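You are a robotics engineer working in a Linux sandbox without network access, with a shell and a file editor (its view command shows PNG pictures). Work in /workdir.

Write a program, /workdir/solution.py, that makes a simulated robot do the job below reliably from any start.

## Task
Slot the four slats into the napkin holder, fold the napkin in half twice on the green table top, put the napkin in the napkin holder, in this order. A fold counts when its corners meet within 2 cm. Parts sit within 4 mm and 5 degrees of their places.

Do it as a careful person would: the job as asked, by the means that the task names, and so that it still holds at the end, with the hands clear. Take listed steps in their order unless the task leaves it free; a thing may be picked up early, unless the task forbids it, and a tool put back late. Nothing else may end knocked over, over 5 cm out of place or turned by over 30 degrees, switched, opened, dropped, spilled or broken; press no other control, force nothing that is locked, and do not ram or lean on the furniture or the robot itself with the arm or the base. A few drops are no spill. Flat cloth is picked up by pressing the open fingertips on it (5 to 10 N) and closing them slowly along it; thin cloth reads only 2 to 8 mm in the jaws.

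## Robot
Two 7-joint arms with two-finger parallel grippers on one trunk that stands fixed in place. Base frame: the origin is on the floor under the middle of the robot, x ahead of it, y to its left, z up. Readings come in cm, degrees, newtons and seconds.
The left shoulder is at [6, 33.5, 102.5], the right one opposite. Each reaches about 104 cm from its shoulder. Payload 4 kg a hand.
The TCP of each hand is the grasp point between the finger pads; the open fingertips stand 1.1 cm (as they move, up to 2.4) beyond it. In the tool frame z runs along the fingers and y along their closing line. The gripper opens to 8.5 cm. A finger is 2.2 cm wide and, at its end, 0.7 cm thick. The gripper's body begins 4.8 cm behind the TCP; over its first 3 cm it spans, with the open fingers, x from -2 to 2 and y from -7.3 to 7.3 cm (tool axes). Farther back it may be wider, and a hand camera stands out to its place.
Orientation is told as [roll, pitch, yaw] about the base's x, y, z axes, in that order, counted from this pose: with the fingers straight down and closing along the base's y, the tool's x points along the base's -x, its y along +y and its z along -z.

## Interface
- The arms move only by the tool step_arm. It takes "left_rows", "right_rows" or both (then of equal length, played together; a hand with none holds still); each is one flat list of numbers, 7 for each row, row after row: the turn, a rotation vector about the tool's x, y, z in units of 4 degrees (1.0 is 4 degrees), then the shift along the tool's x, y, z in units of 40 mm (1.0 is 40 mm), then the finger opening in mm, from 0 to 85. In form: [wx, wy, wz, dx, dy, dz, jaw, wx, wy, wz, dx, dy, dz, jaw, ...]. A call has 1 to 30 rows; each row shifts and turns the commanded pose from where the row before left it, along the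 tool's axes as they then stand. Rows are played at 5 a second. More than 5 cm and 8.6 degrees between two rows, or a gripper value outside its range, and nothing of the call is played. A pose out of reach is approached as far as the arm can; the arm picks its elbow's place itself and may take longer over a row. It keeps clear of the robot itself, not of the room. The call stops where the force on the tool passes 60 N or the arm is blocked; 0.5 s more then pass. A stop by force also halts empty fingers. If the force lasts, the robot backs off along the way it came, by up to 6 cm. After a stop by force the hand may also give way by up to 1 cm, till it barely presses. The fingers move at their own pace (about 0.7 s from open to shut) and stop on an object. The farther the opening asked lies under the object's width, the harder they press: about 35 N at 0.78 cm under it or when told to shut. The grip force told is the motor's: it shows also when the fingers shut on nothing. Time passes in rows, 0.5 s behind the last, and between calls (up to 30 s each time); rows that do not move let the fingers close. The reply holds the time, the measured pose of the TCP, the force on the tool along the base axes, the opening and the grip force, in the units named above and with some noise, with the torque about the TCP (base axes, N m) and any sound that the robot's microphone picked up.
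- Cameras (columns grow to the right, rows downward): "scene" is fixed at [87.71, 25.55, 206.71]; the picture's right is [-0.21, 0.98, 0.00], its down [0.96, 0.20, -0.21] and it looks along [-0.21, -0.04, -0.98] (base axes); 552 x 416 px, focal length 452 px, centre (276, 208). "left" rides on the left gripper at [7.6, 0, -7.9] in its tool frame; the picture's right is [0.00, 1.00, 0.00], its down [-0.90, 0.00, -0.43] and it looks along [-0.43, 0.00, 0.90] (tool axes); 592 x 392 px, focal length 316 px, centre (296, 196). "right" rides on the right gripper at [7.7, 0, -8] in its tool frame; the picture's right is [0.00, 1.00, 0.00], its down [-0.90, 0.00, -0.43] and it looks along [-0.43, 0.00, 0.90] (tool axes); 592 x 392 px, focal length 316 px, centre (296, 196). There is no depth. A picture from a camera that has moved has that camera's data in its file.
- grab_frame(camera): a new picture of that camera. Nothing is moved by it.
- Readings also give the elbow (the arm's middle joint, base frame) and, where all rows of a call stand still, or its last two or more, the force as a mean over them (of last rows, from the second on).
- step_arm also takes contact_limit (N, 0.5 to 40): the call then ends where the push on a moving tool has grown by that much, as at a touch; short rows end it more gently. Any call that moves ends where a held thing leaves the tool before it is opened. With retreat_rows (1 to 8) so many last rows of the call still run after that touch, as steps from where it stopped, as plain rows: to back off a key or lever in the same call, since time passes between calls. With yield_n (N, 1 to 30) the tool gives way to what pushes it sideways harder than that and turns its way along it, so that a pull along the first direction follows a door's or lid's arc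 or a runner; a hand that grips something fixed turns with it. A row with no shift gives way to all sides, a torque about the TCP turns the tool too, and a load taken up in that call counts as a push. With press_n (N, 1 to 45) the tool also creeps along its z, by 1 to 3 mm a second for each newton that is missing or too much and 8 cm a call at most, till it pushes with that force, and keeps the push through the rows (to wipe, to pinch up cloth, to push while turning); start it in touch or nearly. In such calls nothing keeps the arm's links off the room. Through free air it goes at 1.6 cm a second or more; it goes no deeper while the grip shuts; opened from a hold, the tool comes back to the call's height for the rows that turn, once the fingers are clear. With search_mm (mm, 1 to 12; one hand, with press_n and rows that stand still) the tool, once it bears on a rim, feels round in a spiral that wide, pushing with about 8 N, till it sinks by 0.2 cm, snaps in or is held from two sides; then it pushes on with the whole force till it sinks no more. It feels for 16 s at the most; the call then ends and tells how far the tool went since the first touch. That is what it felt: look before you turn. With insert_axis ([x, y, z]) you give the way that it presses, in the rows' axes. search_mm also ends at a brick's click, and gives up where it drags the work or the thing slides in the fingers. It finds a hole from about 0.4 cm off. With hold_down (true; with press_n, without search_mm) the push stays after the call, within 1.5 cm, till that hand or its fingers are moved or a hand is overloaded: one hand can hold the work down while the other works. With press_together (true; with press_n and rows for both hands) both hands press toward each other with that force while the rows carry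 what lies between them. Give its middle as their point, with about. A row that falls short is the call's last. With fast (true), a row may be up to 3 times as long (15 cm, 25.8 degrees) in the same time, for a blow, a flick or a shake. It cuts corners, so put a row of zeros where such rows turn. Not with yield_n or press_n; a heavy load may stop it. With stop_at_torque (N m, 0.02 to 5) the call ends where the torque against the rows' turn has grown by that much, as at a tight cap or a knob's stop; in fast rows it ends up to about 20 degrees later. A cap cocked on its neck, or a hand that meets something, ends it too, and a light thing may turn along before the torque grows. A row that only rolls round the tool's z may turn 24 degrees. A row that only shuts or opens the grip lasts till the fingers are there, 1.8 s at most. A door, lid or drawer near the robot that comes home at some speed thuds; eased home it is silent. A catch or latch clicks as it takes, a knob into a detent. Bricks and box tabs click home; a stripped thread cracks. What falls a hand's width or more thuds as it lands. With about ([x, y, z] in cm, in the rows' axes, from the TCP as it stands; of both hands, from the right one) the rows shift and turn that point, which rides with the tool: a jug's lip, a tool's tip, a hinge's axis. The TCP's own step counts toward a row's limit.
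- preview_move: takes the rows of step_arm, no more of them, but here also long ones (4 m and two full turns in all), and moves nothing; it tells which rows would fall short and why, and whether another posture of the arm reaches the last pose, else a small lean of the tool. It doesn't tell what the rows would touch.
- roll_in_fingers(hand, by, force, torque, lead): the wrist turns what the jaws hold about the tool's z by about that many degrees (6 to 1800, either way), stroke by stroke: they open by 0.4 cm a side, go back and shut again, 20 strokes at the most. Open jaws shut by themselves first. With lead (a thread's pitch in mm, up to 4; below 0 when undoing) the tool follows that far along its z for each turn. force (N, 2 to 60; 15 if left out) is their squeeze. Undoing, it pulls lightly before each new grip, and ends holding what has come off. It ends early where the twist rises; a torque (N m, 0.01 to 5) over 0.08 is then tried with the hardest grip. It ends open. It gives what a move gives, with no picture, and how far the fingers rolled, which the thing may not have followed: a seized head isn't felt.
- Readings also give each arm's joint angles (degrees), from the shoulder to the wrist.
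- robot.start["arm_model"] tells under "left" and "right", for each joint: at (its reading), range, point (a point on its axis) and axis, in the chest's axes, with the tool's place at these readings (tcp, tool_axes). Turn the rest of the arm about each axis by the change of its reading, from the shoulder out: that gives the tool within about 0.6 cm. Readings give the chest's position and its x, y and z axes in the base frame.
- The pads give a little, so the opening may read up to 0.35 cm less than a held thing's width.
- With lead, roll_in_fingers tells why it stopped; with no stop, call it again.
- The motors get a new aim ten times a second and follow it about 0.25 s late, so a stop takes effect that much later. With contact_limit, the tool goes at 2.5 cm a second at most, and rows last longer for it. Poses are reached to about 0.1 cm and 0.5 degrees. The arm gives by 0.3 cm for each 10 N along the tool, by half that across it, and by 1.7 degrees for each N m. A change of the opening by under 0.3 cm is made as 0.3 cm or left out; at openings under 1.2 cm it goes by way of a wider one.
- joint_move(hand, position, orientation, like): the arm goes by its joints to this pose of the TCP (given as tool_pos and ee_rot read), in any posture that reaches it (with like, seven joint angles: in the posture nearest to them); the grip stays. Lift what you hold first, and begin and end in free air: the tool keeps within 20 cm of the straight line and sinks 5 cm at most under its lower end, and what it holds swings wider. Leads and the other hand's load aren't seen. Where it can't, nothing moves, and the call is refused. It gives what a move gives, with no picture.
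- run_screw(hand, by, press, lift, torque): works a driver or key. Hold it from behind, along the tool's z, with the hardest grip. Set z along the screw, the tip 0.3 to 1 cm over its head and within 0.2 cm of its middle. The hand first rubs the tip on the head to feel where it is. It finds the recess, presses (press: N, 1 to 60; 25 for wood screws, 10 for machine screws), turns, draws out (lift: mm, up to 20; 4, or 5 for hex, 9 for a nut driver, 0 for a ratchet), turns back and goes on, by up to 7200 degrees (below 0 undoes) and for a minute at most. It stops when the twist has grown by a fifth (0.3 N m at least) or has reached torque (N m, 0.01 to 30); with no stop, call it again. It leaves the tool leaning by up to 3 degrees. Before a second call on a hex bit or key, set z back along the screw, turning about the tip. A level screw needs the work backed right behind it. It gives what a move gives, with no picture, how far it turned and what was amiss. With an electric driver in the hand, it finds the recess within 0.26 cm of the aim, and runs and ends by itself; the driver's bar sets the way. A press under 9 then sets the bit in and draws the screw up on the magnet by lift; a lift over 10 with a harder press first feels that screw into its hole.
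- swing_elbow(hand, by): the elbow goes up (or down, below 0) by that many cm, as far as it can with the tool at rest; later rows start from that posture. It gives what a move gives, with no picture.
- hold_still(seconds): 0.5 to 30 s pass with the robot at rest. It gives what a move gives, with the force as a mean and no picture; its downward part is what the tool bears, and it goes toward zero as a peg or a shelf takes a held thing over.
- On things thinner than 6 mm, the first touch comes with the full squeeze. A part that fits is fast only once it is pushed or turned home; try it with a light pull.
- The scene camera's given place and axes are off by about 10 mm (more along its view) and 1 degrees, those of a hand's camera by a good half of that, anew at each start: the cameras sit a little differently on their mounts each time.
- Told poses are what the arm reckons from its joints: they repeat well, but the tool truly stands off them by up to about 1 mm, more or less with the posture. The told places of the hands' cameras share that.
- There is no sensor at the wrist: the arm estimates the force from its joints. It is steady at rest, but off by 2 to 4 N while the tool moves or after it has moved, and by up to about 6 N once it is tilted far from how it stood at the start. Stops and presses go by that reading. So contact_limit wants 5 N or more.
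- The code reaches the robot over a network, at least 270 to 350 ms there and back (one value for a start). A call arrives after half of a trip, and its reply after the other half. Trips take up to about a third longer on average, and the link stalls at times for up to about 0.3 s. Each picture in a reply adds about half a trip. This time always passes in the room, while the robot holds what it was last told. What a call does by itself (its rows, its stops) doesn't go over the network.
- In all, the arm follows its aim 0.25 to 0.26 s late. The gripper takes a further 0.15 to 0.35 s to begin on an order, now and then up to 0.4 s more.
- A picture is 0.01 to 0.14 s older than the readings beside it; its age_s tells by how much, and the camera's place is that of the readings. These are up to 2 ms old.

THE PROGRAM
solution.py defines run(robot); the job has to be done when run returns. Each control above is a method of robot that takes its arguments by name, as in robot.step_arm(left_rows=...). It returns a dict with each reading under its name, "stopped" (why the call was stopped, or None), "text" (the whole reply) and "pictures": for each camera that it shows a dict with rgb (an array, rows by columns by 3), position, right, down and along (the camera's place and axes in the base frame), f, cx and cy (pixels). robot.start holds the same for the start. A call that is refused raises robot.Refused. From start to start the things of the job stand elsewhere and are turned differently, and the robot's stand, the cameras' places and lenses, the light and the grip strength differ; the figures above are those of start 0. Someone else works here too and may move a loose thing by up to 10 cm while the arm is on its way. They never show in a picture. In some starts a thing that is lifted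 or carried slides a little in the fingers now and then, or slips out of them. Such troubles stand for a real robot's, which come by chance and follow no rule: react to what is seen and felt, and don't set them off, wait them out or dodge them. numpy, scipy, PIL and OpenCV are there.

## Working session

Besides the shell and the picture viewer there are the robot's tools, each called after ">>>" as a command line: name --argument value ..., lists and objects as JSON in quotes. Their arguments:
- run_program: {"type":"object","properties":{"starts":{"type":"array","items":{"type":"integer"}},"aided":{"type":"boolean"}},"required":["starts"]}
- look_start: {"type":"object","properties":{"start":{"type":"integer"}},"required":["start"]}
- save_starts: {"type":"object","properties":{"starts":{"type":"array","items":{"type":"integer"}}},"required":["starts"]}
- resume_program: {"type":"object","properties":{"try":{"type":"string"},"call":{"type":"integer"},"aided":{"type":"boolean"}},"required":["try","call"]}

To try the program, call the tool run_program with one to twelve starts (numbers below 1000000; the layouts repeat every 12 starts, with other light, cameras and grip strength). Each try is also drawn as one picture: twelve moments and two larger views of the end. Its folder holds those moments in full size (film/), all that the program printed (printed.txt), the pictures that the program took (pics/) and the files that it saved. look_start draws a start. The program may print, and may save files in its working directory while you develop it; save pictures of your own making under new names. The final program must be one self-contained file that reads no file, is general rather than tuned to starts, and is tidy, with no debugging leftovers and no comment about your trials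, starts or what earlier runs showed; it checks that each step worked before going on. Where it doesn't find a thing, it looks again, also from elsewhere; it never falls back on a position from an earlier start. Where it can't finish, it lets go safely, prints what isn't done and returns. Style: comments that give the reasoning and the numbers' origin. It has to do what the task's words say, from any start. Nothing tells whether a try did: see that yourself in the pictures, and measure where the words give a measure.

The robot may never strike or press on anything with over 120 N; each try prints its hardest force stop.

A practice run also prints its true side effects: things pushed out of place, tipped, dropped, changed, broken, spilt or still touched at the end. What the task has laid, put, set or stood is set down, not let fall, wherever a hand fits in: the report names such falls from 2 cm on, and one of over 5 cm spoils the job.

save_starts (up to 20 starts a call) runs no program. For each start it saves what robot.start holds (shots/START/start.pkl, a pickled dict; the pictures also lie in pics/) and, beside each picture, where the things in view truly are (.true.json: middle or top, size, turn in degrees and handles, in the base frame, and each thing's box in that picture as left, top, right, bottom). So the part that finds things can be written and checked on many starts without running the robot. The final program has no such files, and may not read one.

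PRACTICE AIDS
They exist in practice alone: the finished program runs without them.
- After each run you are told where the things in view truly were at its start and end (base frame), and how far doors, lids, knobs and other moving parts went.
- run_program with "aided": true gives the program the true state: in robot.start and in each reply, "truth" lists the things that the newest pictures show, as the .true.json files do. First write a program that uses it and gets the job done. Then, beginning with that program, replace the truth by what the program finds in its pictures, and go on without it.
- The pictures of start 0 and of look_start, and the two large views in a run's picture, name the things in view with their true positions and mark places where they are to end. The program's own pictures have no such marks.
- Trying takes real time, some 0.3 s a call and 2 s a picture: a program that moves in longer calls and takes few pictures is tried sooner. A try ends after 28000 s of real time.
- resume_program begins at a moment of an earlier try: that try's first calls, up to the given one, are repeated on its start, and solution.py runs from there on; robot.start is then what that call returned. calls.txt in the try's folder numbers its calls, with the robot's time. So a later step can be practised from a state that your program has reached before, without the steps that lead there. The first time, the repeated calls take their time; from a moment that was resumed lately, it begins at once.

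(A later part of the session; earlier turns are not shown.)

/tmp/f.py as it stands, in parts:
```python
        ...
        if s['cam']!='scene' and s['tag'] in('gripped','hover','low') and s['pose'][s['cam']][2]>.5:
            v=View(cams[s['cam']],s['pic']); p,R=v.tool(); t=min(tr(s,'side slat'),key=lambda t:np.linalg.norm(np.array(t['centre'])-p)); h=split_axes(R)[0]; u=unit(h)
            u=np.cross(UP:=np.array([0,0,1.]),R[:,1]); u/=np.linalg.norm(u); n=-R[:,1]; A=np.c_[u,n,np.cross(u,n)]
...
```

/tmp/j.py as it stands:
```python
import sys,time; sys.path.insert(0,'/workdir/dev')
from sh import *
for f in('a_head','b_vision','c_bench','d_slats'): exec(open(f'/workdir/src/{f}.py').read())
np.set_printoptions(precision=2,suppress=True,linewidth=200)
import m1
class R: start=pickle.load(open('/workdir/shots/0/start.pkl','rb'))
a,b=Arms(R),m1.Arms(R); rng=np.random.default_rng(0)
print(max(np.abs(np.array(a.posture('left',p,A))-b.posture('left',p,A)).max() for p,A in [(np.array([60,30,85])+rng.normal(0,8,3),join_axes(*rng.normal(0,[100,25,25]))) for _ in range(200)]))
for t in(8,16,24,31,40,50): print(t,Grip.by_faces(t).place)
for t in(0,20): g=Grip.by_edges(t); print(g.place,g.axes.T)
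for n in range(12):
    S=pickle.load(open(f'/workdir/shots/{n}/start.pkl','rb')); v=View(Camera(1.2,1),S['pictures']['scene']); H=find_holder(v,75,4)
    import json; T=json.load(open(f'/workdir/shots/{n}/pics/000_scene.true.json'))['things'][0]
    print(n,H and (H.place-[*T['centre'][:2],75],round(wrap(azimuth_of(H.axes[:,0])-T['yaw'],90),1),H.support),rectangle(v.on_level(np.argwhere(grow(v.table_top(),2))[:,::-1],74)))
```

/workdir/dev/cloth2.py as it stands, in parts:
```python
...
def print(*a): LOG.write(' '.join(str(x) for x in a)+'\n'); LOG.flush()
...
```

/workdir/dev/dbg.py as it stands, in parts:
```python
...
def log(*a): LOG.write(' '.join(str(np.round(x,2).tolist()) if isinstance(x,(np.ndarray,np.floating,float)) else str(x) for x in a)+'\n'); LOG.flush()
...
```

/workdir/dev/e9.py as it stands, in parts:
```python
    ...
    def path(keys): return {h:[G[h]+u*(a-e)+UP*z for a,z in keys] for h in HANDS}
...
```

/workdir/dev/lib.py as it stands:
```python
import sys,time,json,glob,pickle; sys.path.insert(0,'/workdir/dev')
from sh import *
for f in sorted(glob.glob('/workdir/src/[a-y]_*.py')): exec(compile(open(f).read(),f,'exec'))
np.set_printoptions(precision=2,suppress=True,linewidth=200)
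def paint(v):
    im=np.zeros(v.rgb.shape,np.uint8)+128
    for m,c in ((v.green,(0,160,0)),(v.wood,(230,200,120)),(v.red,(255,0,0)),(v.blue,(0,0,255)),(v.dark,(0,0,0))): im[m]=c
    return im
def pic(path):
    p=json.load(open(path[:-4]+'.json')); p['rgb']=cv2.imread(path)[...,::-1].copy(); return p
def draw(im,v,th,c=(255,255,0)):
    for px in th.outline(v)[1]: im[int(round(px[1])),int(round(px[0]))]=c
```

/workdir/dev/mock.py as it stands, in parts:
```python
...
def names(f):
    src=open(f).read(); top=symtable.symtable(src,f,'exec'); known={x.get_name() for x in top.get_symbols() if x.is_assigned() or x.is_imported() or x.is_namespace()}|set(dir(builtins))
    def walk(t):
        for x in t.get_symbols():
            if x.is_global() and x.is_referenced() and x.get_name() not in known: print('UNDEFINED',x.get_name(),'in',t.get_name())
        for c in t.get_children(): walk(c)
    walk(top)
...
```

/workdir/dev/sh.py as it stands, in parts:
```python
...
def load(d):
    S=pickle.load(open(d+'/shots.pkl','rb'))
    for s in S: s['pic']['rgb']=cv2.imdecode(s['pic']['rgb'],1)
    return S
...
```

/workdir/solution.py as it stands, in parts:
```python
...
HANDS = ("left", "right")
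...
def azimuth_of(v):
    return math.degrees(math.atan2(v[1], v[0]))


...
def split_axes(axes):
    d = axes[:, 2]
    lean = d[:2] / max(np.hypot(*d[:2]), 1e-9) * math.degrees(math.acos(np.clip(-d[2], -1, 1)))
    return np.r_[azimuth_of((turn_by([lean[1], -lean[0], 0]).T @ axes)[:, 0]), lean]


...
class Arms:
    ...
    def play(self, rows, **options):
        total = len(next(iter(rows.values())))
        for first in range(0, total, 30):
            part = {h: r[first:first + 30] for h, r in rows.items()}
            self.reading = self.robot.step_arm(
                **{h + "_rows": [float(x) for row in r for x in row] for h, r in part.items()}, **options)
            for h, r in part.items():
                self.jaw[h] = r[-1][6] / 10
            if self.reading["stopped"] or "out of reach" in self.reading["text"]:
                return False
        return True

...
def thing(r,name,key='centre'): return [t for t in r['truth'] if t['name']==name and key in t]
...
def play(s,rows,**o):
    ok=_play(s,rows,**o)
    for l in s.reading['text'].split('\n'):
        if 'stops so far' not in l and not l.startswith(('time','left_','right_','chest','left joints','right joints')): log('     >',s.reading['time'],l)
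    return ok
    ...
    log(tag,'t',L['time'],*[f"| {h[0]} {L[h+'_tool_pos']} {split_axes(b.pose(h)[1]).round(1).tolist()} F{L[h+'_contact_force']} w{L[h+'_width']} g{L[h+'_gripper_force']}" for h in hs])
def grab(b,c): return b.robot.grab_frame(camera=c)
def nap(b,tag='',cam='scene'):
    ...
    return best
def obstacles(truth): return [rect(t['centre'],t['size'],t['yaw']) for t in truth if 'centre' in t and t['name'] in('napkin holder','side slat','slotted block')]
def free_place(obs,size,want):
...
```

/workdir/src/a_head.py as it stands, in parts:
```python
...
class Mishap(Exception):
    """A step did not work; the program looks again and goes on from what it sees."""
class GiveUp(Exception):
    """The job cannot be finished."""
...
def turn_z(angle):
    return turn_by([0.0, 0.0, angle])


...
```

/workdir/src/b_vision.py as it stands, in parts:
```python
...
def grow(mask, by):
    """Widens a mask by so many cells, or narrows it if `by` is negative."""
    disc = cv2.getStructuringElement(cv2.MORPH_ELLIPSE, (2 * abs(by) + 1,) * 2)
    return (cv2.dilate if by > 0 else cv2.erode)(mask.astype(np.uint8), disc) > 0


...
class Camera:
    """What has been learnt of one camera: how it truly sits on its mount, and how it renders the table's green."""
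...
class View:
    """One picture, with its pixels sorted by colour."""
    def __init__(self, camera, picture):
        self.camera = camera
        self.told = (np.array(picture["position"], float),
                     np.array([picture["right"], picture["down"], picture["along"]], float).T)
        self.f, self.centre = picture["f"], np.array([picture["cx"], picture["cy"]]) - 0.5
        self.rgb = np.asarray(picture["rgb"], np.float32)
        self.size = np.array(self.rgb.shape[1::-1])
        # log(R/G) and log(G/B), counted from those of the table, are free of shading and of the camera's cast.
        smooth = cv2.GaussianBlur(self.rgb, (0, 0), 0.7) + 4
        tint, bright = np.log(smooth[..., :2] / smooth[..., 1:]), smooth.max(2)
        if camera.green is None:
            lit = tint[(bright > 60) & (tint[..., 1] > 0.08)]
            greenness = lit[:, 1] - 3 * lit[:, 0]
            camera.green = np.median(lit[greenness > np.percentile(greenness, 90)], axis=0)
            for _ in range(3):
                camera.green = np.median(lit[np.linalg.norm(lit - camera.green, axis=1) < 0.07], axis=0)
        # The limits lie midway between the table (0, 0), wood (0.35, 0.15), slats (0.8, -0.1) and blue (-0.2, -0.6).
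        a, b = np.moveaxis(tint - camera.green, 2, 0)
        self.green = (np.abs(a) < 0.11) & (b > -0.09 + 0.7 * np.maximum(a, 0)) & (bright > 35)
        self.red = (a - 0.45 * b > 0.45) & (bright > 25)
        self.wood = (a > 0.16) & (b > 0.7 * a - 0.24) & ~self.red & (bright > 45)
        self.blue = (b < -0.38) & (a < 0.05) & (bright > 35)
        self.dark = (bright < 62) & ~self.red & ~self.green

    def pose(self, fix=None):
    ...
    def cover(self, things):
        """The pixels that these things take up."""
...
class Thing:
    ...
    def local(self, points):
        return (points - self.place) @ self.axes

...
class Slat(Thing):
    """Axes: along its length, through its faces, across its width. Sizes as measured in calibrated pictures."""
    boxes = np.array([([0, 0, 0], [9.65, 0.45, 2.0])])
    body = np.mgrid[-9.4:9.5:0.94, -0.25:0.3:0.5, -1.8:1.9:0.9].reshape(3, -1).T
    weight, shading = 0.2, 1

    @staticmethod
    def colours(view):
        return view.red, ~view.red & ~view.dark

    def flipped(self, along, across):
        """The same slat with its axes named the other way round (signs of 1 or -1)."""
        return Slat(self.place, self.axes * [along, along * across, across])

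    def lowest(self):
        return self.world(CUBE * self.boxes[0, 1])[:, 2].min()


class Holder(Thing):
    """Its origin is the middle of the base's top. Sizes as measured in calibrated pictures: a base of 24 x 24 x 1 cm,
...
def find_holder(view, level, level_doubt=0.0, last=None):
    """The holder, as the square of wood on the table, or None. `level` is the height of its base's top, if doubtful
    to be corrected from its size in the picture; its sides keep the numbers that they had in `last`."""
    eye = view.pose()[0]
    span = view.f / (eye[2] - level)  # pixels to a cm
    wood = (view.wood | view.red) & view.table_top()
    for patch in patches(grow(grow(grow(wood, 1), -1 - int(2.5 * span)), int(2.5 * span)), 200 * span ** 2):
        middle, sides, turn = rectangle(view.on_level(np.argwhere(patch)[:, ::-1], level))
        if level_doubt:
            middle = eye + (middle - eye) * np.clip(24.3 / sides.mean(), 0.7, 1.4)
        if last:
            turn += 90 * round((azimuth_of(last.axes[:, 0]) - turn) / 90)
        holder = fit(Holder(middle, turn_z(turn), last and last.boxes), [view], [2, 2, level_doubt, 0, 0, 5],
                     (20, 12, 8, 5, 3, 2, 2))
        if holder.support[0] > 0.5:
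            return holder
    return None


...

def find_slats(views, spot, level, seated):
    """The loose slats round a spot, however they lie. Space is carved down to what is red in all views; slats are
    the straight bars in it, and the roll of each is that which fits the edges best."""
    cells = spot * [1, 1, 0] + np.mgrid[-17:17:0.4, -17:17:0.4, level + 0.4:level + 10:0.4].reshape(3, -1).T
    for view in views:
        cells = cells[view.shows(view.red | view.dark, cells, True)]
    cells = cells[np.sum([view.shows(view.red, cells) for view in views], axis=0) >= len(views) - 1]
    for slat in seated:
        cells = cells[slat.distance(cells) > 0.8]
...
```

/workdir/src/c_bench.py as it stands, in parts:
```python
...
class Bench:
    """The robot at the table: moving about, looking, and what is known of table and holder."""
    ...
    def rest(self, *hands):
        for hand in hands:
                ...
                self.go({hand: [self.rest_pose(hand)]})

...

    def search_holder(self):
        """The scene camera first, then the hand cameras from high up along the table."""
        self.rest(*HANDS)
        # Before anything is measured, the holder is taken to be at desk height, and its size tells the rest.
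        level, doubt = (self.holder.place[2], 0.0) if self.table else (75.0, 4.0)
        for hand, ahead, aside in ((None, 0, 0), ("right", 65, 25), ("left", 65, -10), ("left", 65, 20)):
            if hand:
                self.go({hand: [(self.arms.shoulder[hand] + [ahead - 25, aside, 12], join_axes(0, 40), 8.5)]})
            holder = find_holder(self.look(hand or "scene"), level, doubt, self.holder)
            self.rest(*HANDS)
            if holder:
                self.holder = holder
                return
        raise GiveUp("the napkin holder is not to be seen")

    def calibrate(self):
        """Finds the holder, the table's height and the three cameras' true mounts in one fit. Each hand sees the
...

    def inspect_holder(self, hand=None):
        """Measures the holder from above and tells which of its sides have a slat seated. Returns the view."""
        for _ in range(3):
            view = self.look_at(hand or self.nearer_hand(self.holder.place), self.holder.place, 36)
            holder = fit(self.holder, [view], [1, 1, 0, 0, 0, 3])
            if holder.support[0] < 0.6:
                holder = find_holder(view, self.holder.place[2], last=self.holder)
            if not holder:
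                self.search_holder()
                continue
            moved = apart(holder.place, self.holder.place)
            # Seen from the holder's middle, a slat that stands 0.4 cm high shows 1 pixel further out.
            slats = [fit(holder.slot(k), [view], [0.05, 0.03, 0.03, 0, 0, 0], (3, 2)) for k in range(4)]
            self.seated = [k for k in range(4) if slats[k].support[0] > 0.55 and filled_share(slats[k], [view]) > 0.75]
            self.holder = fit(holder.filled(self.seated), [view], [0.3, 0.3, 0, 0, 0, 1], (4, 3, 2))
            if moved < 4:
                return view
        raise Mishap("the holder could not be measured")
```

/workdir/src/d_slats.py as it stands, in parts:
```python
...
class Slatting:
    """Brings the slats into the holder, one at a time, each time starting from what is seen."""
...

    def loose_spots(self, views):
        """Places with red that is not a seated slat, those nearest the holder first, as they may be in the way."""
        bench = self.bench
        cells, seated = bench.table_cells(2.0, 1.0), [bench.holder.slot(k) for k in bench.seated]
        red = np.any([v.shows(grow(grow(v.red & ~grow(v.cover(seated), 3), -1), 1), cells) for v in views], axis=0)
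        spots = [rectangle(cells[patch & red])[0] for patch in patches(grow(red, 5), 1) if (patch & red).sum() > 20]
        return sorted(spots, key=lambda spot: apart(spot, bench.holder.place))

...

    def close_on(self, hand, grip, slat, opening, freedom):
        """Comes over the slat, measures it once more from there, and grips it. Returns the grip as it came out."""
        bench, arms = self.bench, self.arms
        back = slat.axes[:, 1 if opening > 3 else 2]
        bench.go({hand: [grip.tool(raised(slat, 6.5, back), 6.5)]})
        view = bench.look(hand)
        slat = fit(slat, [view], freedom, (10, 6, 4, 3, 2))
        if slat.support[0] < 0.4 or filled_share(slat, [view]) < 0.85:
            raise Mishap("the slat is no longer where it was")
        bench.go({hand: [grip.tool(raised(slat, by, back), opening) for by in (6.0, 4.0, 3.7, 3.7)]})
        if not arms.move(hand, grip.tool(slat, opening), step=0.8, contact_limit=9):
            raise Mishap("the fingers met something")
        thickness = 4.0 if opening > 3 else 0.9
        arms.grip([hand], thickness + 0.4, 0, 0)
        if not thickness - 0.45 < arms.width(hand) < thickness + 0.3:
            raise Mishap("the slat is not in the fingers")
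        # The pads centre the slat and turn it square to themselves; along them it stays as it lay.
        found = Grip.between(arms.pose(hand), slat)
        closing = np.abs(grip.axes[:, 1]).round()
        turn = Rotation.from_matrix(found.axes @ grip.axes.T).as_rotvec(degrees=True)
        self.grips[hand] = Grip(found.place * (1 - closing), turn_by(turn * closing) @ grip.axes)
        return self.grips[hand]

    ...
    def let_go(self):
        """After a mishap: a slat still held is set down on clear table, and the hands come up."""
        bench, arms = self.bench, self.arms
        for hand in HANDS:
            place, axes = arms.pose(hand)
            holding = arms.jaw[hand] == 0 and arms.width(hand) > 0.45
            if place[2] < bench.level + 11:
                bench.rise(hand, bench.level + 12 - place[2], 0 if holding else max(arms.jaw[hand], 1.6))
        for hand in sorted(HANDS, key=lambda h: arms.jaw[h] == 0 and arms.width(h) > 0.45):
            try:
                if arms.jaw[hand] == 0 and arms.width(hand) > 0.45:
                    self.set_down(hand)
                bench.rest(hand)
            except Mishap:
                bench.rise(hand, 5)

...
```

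View /workdir/z.png

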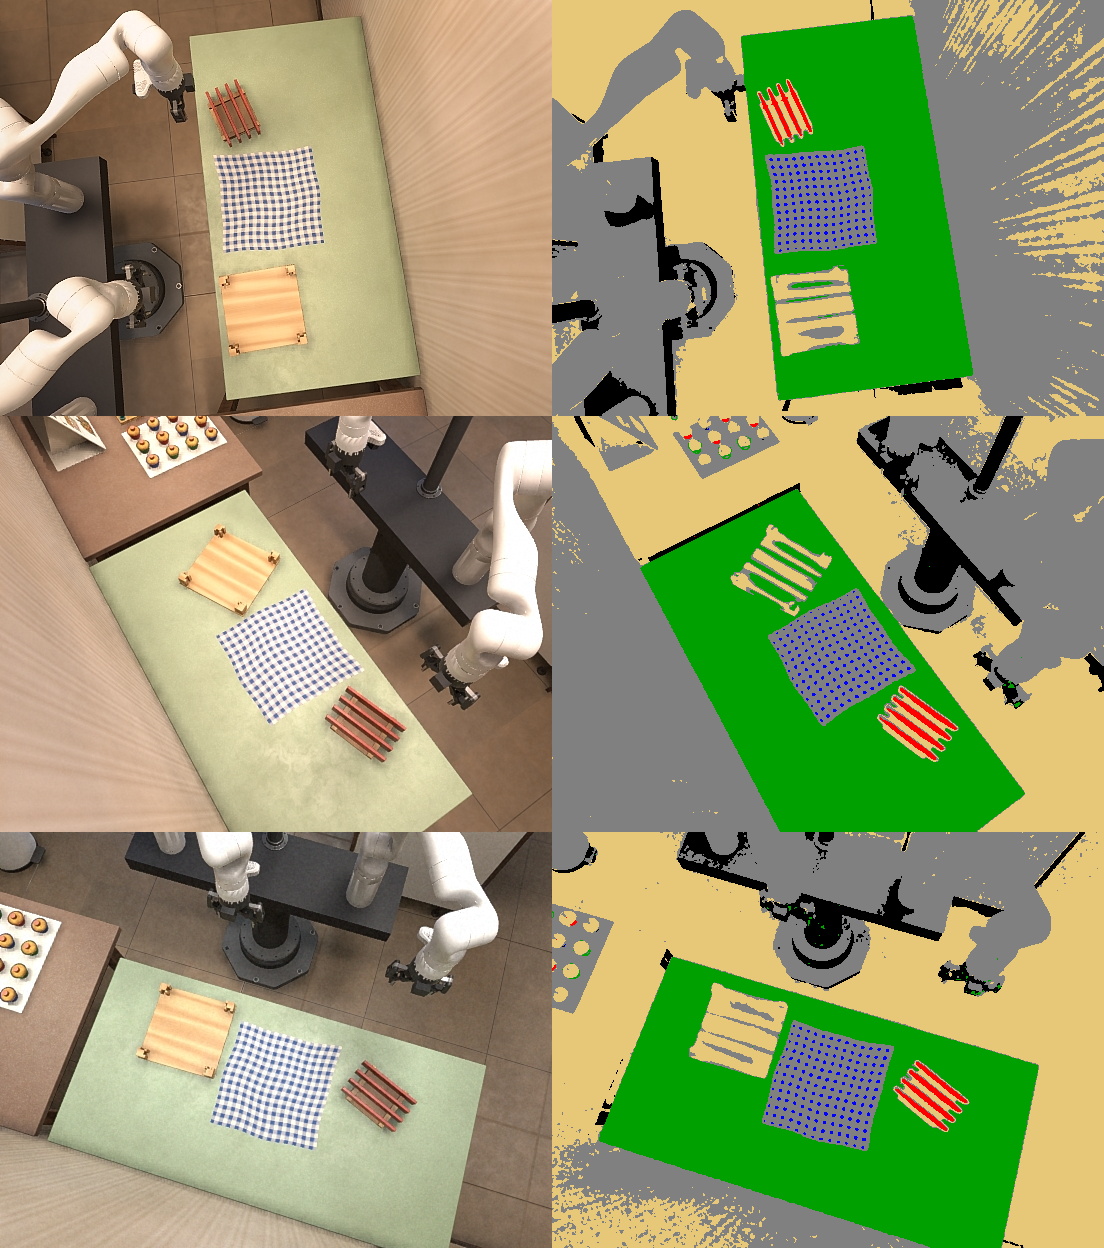

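```bash
cd /workdir; cat > /tmp/k.py <<'EOF'
exec(open('/workdir/dev/lib.py').read())
for n in range(12):
    S=pickle.load(open(f'/workdir/shots/{n}/start.pkl','rb')); v=View(Camera(1.2,1),S['pictures']['scene'])
    T=json.load(open(f'/workdir/shots/{n}/pics/000_scene.true.json'))['things']
    H=Holder([*T[0]['centre'][:2],75],turn_z(T[0]['yaw']))
    m=grow(v.cover([H]),-8)
    sm=cv2.GaussianBlur(v.rgb,(0,0),.7)+4; t=np.log(sm[...,:2]/sm[...,1:])-v.camera.green
    bad=m&~v.wood
    g=grow(v.green&~grow(m,20),-3)
    br=g&(v.rgb.max(2)>np.percentile(v.rgb.max(2)[g],99))
    w=(v.rgb.min(2)>200)&grow(v.blue,3)
    print(n,'green',v.camera.green,'table brightest',v.rgb[br].mean(0),t[br].mean(0),'bad',bad.sum(),v.rgb[bad].mean(0) if bad.any() else '',t[bad].mean(0) if bad.any() else '',np.percentile(t[m][:,1],[1,50]),np.percentile(t[g][:,1],[50,99.9]),'white',v.rgb[w].mean(0) if w.any() else '',t[w].mean(0) if w.any() else '')
EOF
python /tmp/k.py
```

```text
0 green [-0.    0.27] table brightest [214.73 213.06 167.48] [ 0.01 -0.03] bad 600 [244.55 211.57 150.69] [0.14 0.07] [0.05 0.1 ] [0.   0.06] white [240.08 230.37 215.61] [ 0.04 -0.21]
1 green [-0.02  0.24] table brightest [180.1  180.37 147.03] [ 0.02 -0.04] bad 0   [0.12 0.16] [0.   0.04] white  
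2 green [-0.04  0.27] table brightest [177.91 185.58 145.74] [ 0.   -0.03] bad 0   [0.09 0.12] [0.   0.05] white [232.97 224.59 206.56] [ 0.08 -0.19]
3 green [-0.07  0.23] table brightest [172.33 182.84 152.05] [ 0.01 -0.05] bad 0   [0.06 0.09] [0.01 0.05] white [221.99 218.25 211.71] [ 0.08 -0.21]
4 green [-0.01  0.28] table brightest [156.88 157.98 124.44] [ 0.01 -0.04] bad 0   [0.08 0.12] [0.   0.05] white  
5 green [0.04 0.3 ] table brightest [222.19 211.73 160.49] [ 0.   -0.03] bad 1310 [254.84 214.41 151.53] [0.13 0.04] [0.02 0.06] [0.   0.06] white [247.32 231.94 212.85] [ 0.02 -0.22]
6 green [0.03 0.23] table brightest [243.28 235.72 191.  ] [ 0.01 -0.03] bad 1763 [254.56 226.31 162.66] [0.09 0.09] [0.06 0.11] [-0.    0.04] white [241.54 232.53 230.11] [ 0.01 -0.23]
7 green [-0.02  0.23] table brightest [199.31 203.27 164.54] [ 0.   -0.02] bad 2 [238.5 208.5 153. ] [0.16 0.08] [0.07 0.13] [0.   0.06] white [230.79 224.53 217.01] [ 0.05 -0.2 ]
8 green [-0.05  0.19] table brightest [218.99 230.63 193.67] [ 0.   -0.02] bad 955 [251.43 230.8  172.57] [0.14 0.09] [0.06 0.11] [0.   0.06] white [226.45 226.26 229.54] [ 0.05 -0.21]
9 green [-0.07  0.2 ] table brightest [155.83 164.32 141.69] [ 0.02 -0.05] bad 0   [0.13 0.18] [0.   0.05] white [208.14 205.29 206.43] [ 0.08 -0.22]
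10 green [0.04 0.25] table brightest [177.5  168.84 138.47] [ 0.01 -0.05] bad 0   [0.06 0.09] [0.   0.05] white [232. 209. 202.] [ 0.07 -0.22]
11 green [0.04 0.38] table brightest [196.66 186.06 131.91] [ 0.01 -0.04] bad 0   [0.07 0.11] [0.   0.07] white  
```

```bash
cd /workdir; python - <<'EOF'
p='src/b_vision.py'; s=open(p).read()
old=s[s.index("        self.green = (np.abs(a) < 0.11)"):s.index("        self.blue = (b < -0.38)")]
new='''        self.red = (a - 0.45 * b > 0.45) & (bright > 25)
        pale = (bright > 232) & (a + b > 0.1) & (b > -0.01)  # wood so bright that its red is clipped
        self.wood = (pale | (a > 0.16) & (b > 0.7 * a - 0.24)) & ~self.red & (bright > 45)
        self.green = (np.abs(a) < 0.11) & (b > -0.09 + 0.7 * np.maximum(a, 0)) & ~pale & (bright > 35)
'''
s=s.replace(old,new)
s=s.replace("grow(grow(grow(wood, 1), -1 - int(2.5 * span)), int(2.5 * span))","grow(grow(grow(wood, int(0.8 * span)), -int(0.8 * span) - int(2.5 * span)), int(2.5 * span))")
open(p,'w').write(s)
EOF
python /tmp/j.py | tail -12
cat > /tmp/k.py <<'EOF'
exec(open('/workdir/dev/lib.py').read())
S=load('/workdir/runs/017_start12')
for i,s in enumerate(S): print(i,s['tag'],s['cam'],end=' | ')
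print(S[0].keys())
EOF
python /tmp/k.py; cat dev/t1.py
```

```text
0 (array([-0.67, -2.65,  0.51]), 0.8, array([0.94])) (array([78.71, 22.15, 74.  ]), array([ 60.84, 120.62]), 0.7491162419319153)
1 (array([ 0.16,  0.16, -0.86]), 0.0, array([0.98])) (array([79.95, 30.61, 74.  ]), array([ 60.7 , 120.36]), 0.13194769620895386)
2 (array([1.11, 0.3 , 1.15]), 0.5, array([0.97])) (array([80.52, 25.46, 74.  ]), array([ 61.19, 121.78]), 0.6796844005584717)
3 (array([ 1.49,  0.55, -0.39]), -0.1, array([1.])) (array([81.06, 26.01, 74.  ]), array([ 60.82, 120.83]), 0.6156426072120667)
4 (array([-1.21,  2.22,  2.32]), 0.9, array([0.94])) (array([78.26, 27.97, 74.  ]), array([ 62.22, 123.6 ]), 0.1793283373117447)
5 (array([ 1.2 , -0.27,  1.68]), 1.1, array([0.86])) (array([80.39, 25.64, 74.  ]), array([ 62.  , 122.61]), 0.851231575012207)
6 (array([-1.49,  0.38, -1.1 ]), -1.0, array([0.9])) (array([78.54, 25.47, 74.  ]), array([ 60.3 , 119.56]), -0.7576141357421875)
7 (array([0.85, 0.4 , 0.99]), -0.4, array([0.93])) (array([81.13, 25.35, 74.  ]), array([ 61.43, 122.24]), -0.64544677734375)
8 (array([-2.01, -2.5 , -0.77]), -0.0, array([0.93])) (array([77.89, 21.96, 74.  ]), array([ 60.22, 119.36]), -0.1481781005859375)
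9 (array([-1.39,  1.34, -1.19]), -0.7, array([0.98])) (array([78.31, 26.73, 74.  ]), array([ 60.24, 119.67]), -0.35417938232421875)
10 (array([-0.44,  0.03, -0.33]), -0.4, array([0.95])) (array([79.25, 24.99, 74.  ]), array([ 60.21, 120.07]), 0.10117155313491821)
11 (array([-0.67,  0.04,  0.39]), 0.5, array([0.95])) (array([78.77, 25.05, 74.  ]), array([ 60.64, 120.61]), 0.308729350566864)
0 start scene | 1 cal right | 2 cal right | 3 cal right | 4 cal right | 5 cal left | 6 cal left | 7 cal left | 8 cal left | 9 cal scene | 10 rack left | 11 rack scene | 12 over left | 13 near left | 14 gripped left | 15 lifted left | 16 hover left | 17 hover scene | 18 low left | 19 done left | 20 over right | 21 near right | 22 gripped right | 23 lifted right | 24 hover right | 25 hover scene | 26 low right | 27 done right | 28 after scene | 29 rack left | 30 rack scene | 31 over left | 32 near left | 33 gripped left | 34 lifted left | 35 hover left | 36 hover scene | 37 low left | 38 done left | 39 after scene | 40 rack left | 41 rack scene | 42 over left | 43 near left | 44 gripped left | 45 lifted left | 46 hover left | 47 hover scene | 48 low left | 49 done left | 50 after scene | 51 rack left | 52 rack scene | 53 over left | 54 near left | 55 gripped left | 56 lifted left | 57 hover left | 58 hover scene | 59 low left | 60 done left | 61 after scene | 62 end left | dict_keys(['tag', 'cam', 'pic', 'pose', 'truth', 'time', 'keys'])
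import sys,time; sys.path.insert(0,'/workdir/dev')
from sh import *
exec(open('/workdir/dev/m1.py').read()); exec(open('/workdir/dev/v1.py').read())
np.set_printoptions(precision=2,suppress=True,linewidth=200)
def tr(s,name): return [t for t in s['truth'] if t['name']==name and 'centre' in t]
def overlay(v,T,sc=1):
    im=v.rgb.astype(np.uint8).copy(); im=cv2.resize(im,None,fx=sc,fy=sc,interpolation=cv2.INTER_CUBIC)
    for t in T:
        p,px,n=t.outline(v)
        for q in px: cv2.circle(im,tuple(np.rint((q+.5)*sc-.5).astype(int)),0 if sc<2 else 1,(0,255,255),-1)
    return im
def classes(v):
    im=np.full(v.rgb.shape,128,np.uint8)
    for m,c in((v.green,(0,160,0)),(v.wood,(255,200,80)),(v.red,(255,0,0)),(v.blue,(0,0,255)),(v.dark,(0,0,0))): im[m]=c
    return im
def calib(S):
    cams={'left':Camera((.5,.6)),'right':Camera((.5,.6)),'scene':Camera((1.2,1.))}
    V=[View(cams[s['cam']],s['pic']) for s in S if s['tag']=='cal' and s['cam']!='scene']
    H=tr(S[0],'napkin holder')[0]; T=Holder([*H['centre'][:2],75],turn_z(H['yaw']))
    F=fit(T,V,[2,2,1,0,0,3],(30,22,14,10,6,4,3,2,2),[cams['left'],cams['right']],[(v,OpenFingers(*v.tool())) for v in V])
    return cams,V,T,F
```

```bash
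cd /workdir; cat > src/y_run.py <<'EOF'

# ---------------------------------------------------------------- the job

def run(robot):
    bench = Bench(robot)
    try:
        bench.calibrate()
        Slatting(bench).run()
        bench.rest(*HANDS)
    except (GiveUp, Mishap) as reason:
        print("Not finished:", reason)
EOF
cat > dev/z_dev.py <<'EOF'

# ================= DEV ONLY
import pickle as _pk, time as _tm, traceback as _tb, functools as _ft, os as _os
_LOG = open('log.txt', 'w'); _REC = open('rec.pkl', 'wb'); _S = {'n': 0, 't': 0, 'depth': 0, 'truth': None}
def _fmt(x):
    if isinstance(x, Holder): return f"H{x.place.round(2).tolist()} y{azimuth_of(x.axes[:,0]):.2f} s{None if x.support is None else x.support.round(2).tolist()}"
    if isinstance(x, Slat): return f"S{x.place.round(2).tolist()} y{azimuth_of(x.axes[:,0]):.1f} p{math.degrees(math.asin(np.clip(x.axes[2,0],-1,1))):.1f} r{math.degrees(math.atan2(x.axes[2,1],x.axes[2,2])):.1f} s{None if x.support is None else x.support.round(2).tolist()}"
    if isinstance(x, Grip): return f"G{x.place.round(2).tolist()}{split_axes(x.axes).round(1).tolist()}"
    if isinstance(x, View): return 'view'
    if isinstance(x, np.ndarray): return str(x.round(2).tolist()) if x.size <= 24 else f'arr{x.shape}'
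    if isinstance(x, (float, np.floating)): return f'{x:.2f}'
    if isinstance(x, dict): return '{' + ', '.join(f'{k}:{_fmt(v)}' for k, v in x.items()) + '}'
    if isinstance(x, (list, tuple)): return '[' + ', '.join(map(_fmt, x[:6])) + (f' ..{len(x)}' if len(x) > 6 else '') + ']'
    if hasattr(x, 'brief'): return x.brief()
    return str(x)[:90] if not str(x).startswith('<') else type(x).__name__
def log(*a):
    _LOG.write(f"{_S['n']:4d} {_S['t']:6.1f} " + '  ' * _S['depth'] + ' '.join(x if isinstance(x, str) else _fmt(x) for x in a) + '\n'); _LOG.flush()
def _trace(owner, *names):
    for name in names:
        f = owner[name] if isinstance(owner, dict) else getattr(owner, name)
        def make(f, name):
            def g(*a, **k):
                args = a if isinstance(owner, dict) else a[1:]
                log('>', name, *args, *([k] if k else [])); _S['depth'] += 1; t = _tm.process_time()
                try: r = f(*a, **k)
                finally: _S['depth'] -= 1
                if r is not None or _tm.process_time() - t > 1: log('<', name, r, f'cpu{_tm.process_time()-t:.1f}')
                return r
            return g
        if isinstance(owner, dict): owner[name] = make(f, name)
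        else: setattr(owner, name, make(f, name))
def _init(s, *a):
    Exception.__init__(s, *a); log('!!', type(s).__name__, *a, [f'{f.name}:{f.lineno}' for f in _tb.extract_stack()[:-1] if f.name != 'g'][-4:])
Mishap.__init__ = GiveUp.__init__ = _init
_fit = fit
def fit(thing, views, freedom, *a, **k):
    r = _fit(thing, views, freedom, *a, **k)
    who = _tb.extract_stack()[-2].name
    if who in ('close_on', 'seat', 'calibrate', 'inspect_holder'): log('fit', r, 'd', thing.local(r.place))
    return r
def _truth(T):
    out = []
    for t in T:
        if t['name'] == 'napkin': out.append(f"N{t['own_corners']} top{t['top_z']}")
        elif 'centre' in t and t['name'] in ('side slat', 'napkin holder', 'slotted block') and _S.get('all', 1): out.append(f"{t['name'][:2]}{t['centre']}{t['yaw']}/{t['tilt']}")
    return ' '.join(out).replace(', ', ',')
class _Proxy:
    def __init__(s, robot):
        s._r = robot; s.Refused = robot.Refused
        s.start = robot.start; s._rec('start', {}, robot.start)
    def _rec(s, name, k, r):
        q = dict(r); q['pictures'] = {c: dict(p, rgb=cv2.imencode('.png', np.asarray(p['rgb']))[1] if name == 'start' else None) for c, p in (r.get('pictures') or {}).items()}
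        _pk.dump((name, k, q), _REC); _REC.flush()
        if r.get('truth'): _S['truth'] = r['truth']
    def __getattr__(s, name):
        f = getattr(s._r, name)
        def g(**k):
            r = f(**k); _S['n'] += 1; _S['t'] = r.get('time', _S['t']); s._rec(name, k, r)
            if name == 'grab_frame': log('pic', k['camera'], _truth(r.get('truth') or []))
            elif name == 'step_arm':
                hs = [h for h in HANDS if h + '_rows' in k]
                def pose(h):
                    R = Rotation.from_euler('xyz', r[h + '_ee_rot'], degrees=True).as_matrix() @ np.diag([-1., 1, -1])
                    return f"{h[0]}{r[h+'_tool_pos']}{split_axes(R).round().astype(int).tolist()} F{r[h+'_contact_force']} w{r[h+'_width']}".replace(', ', ',')
                extra = [l for l in r['text'].split('\n') if 'stops so far' not in l and not l.startswith(('time', 'left_', 'right_', 'chest', 'left joints', 'right joints'))]
                log('mv', len(k[hs[0] + '_rows']) // 7, *[pose(h) for h in hs], *[f'{a}={v}' for a, v in k.items() if 'rows' not in a], *[('## ' + l[:200]) for l in extra if l.strip()])
            return r
        return g
_trace(globals(), 'find_slats')
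_trace(Bench, 'search_holder', 'calibrate', 'inspect_holder')
_trace(Slatting, 'loose_spots', 'handle', 'take', 'close_on', 'carry', 'seat', 'stand', 'turn_up', 'shift', 'let_go', 'set_down')
_run = run
def run(robot):
    try: _run(_Proxy(robot))
    except Exception:
        log(_tb.format_exc()); print(_tb.format_exc()[-600:])
    log('end')
EOF
cat > dev/build.sh <<'EOF'
#!/bin/bash
# build.sh [dev extra files...] : no args = final
cd /workdir; cat src/[a-y]_*.py > solution.py
for f in "$@"; do cat dev/$f.py >> solution.py; done
python -c "
import sys; sys.path.insert(0,'dev'); import mock; mock.names('solution.py'); compile(open('solution.py').read(),'s','exec')"; wc -l solution.py
EOF
chmod +x dev/build.sh; dev/build.sh z_dev
```

```text
1112 solution.py
```

>>> run_program --starts '[24]' --aided true

```text
start 24: the program ran to its end; ended at 525 s after 240 calls; force stops 0; side effects: none; picture: runs/018_start24/film.png
truly, at the start (base frame, cm): napkin holder middle [66.6, -10.3, 76.1], turned -163.0 degrees; side slat middle [60.0, 56.8, 76.6], turned -126.0 degrees; side slat middle [62.8, 54.8, 76.6], turned -126.0 degrees; side slat middle [65.5, 52.7, 76.6], turned -126.0 degrees; side slat middle [68.3, 50.7, 76.6], turned -126.0 degrees; napkin middle [67.0, 25.1, 74.0], its own corners [[50.9, 42.4, 74.1], [50.0, 10.2, 74.1], [82.2, 8.5, 74.1], [83.2, 40.8, 74.1]], 100% lying open; green table top top [79.8, 25.0, 74.0], turned -90.0 degrees; napkin holder top [66.6, -10.3, 75.0], turned -163.0 degrees; slotted block middle [64.2, 53.8, 74.9], turned -126.0 degrees
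truly, at the end (base frame, cm): napkin holder middle [66.5, -10.3, 76.1], turned -163.0 degrees; side slat middle [76.4, -7.3, 77.0], turned 107.0 degrees; side slat middle [59.9, 24.9, 76.1], turned -145.0 degrees; side slat middle [65.4, 52.8, 76.6], turned -126.0 degrees; side slat middle [68.2, 50.8, 76.6], turned -126.0 degrees; napkin middle [67.0, 25.1, 74.0], its own corners [[50.9, 42.4, 74.1], [50.0, 10.1, 74.1], [82.2, 8.5, 74.1], [83.2, 40.8, 74.1]], 100% lying open; green table top top [79.8, 25.0, 74.0], turned -90.0 degrees; napkin holder top [66.5, -10.3, 75.0], turned -163.0 degrees; slotted block middle [64.0, 53.8, 74.9], turned -126.0 degrees
Not finished: not all four slats are in the holder
```

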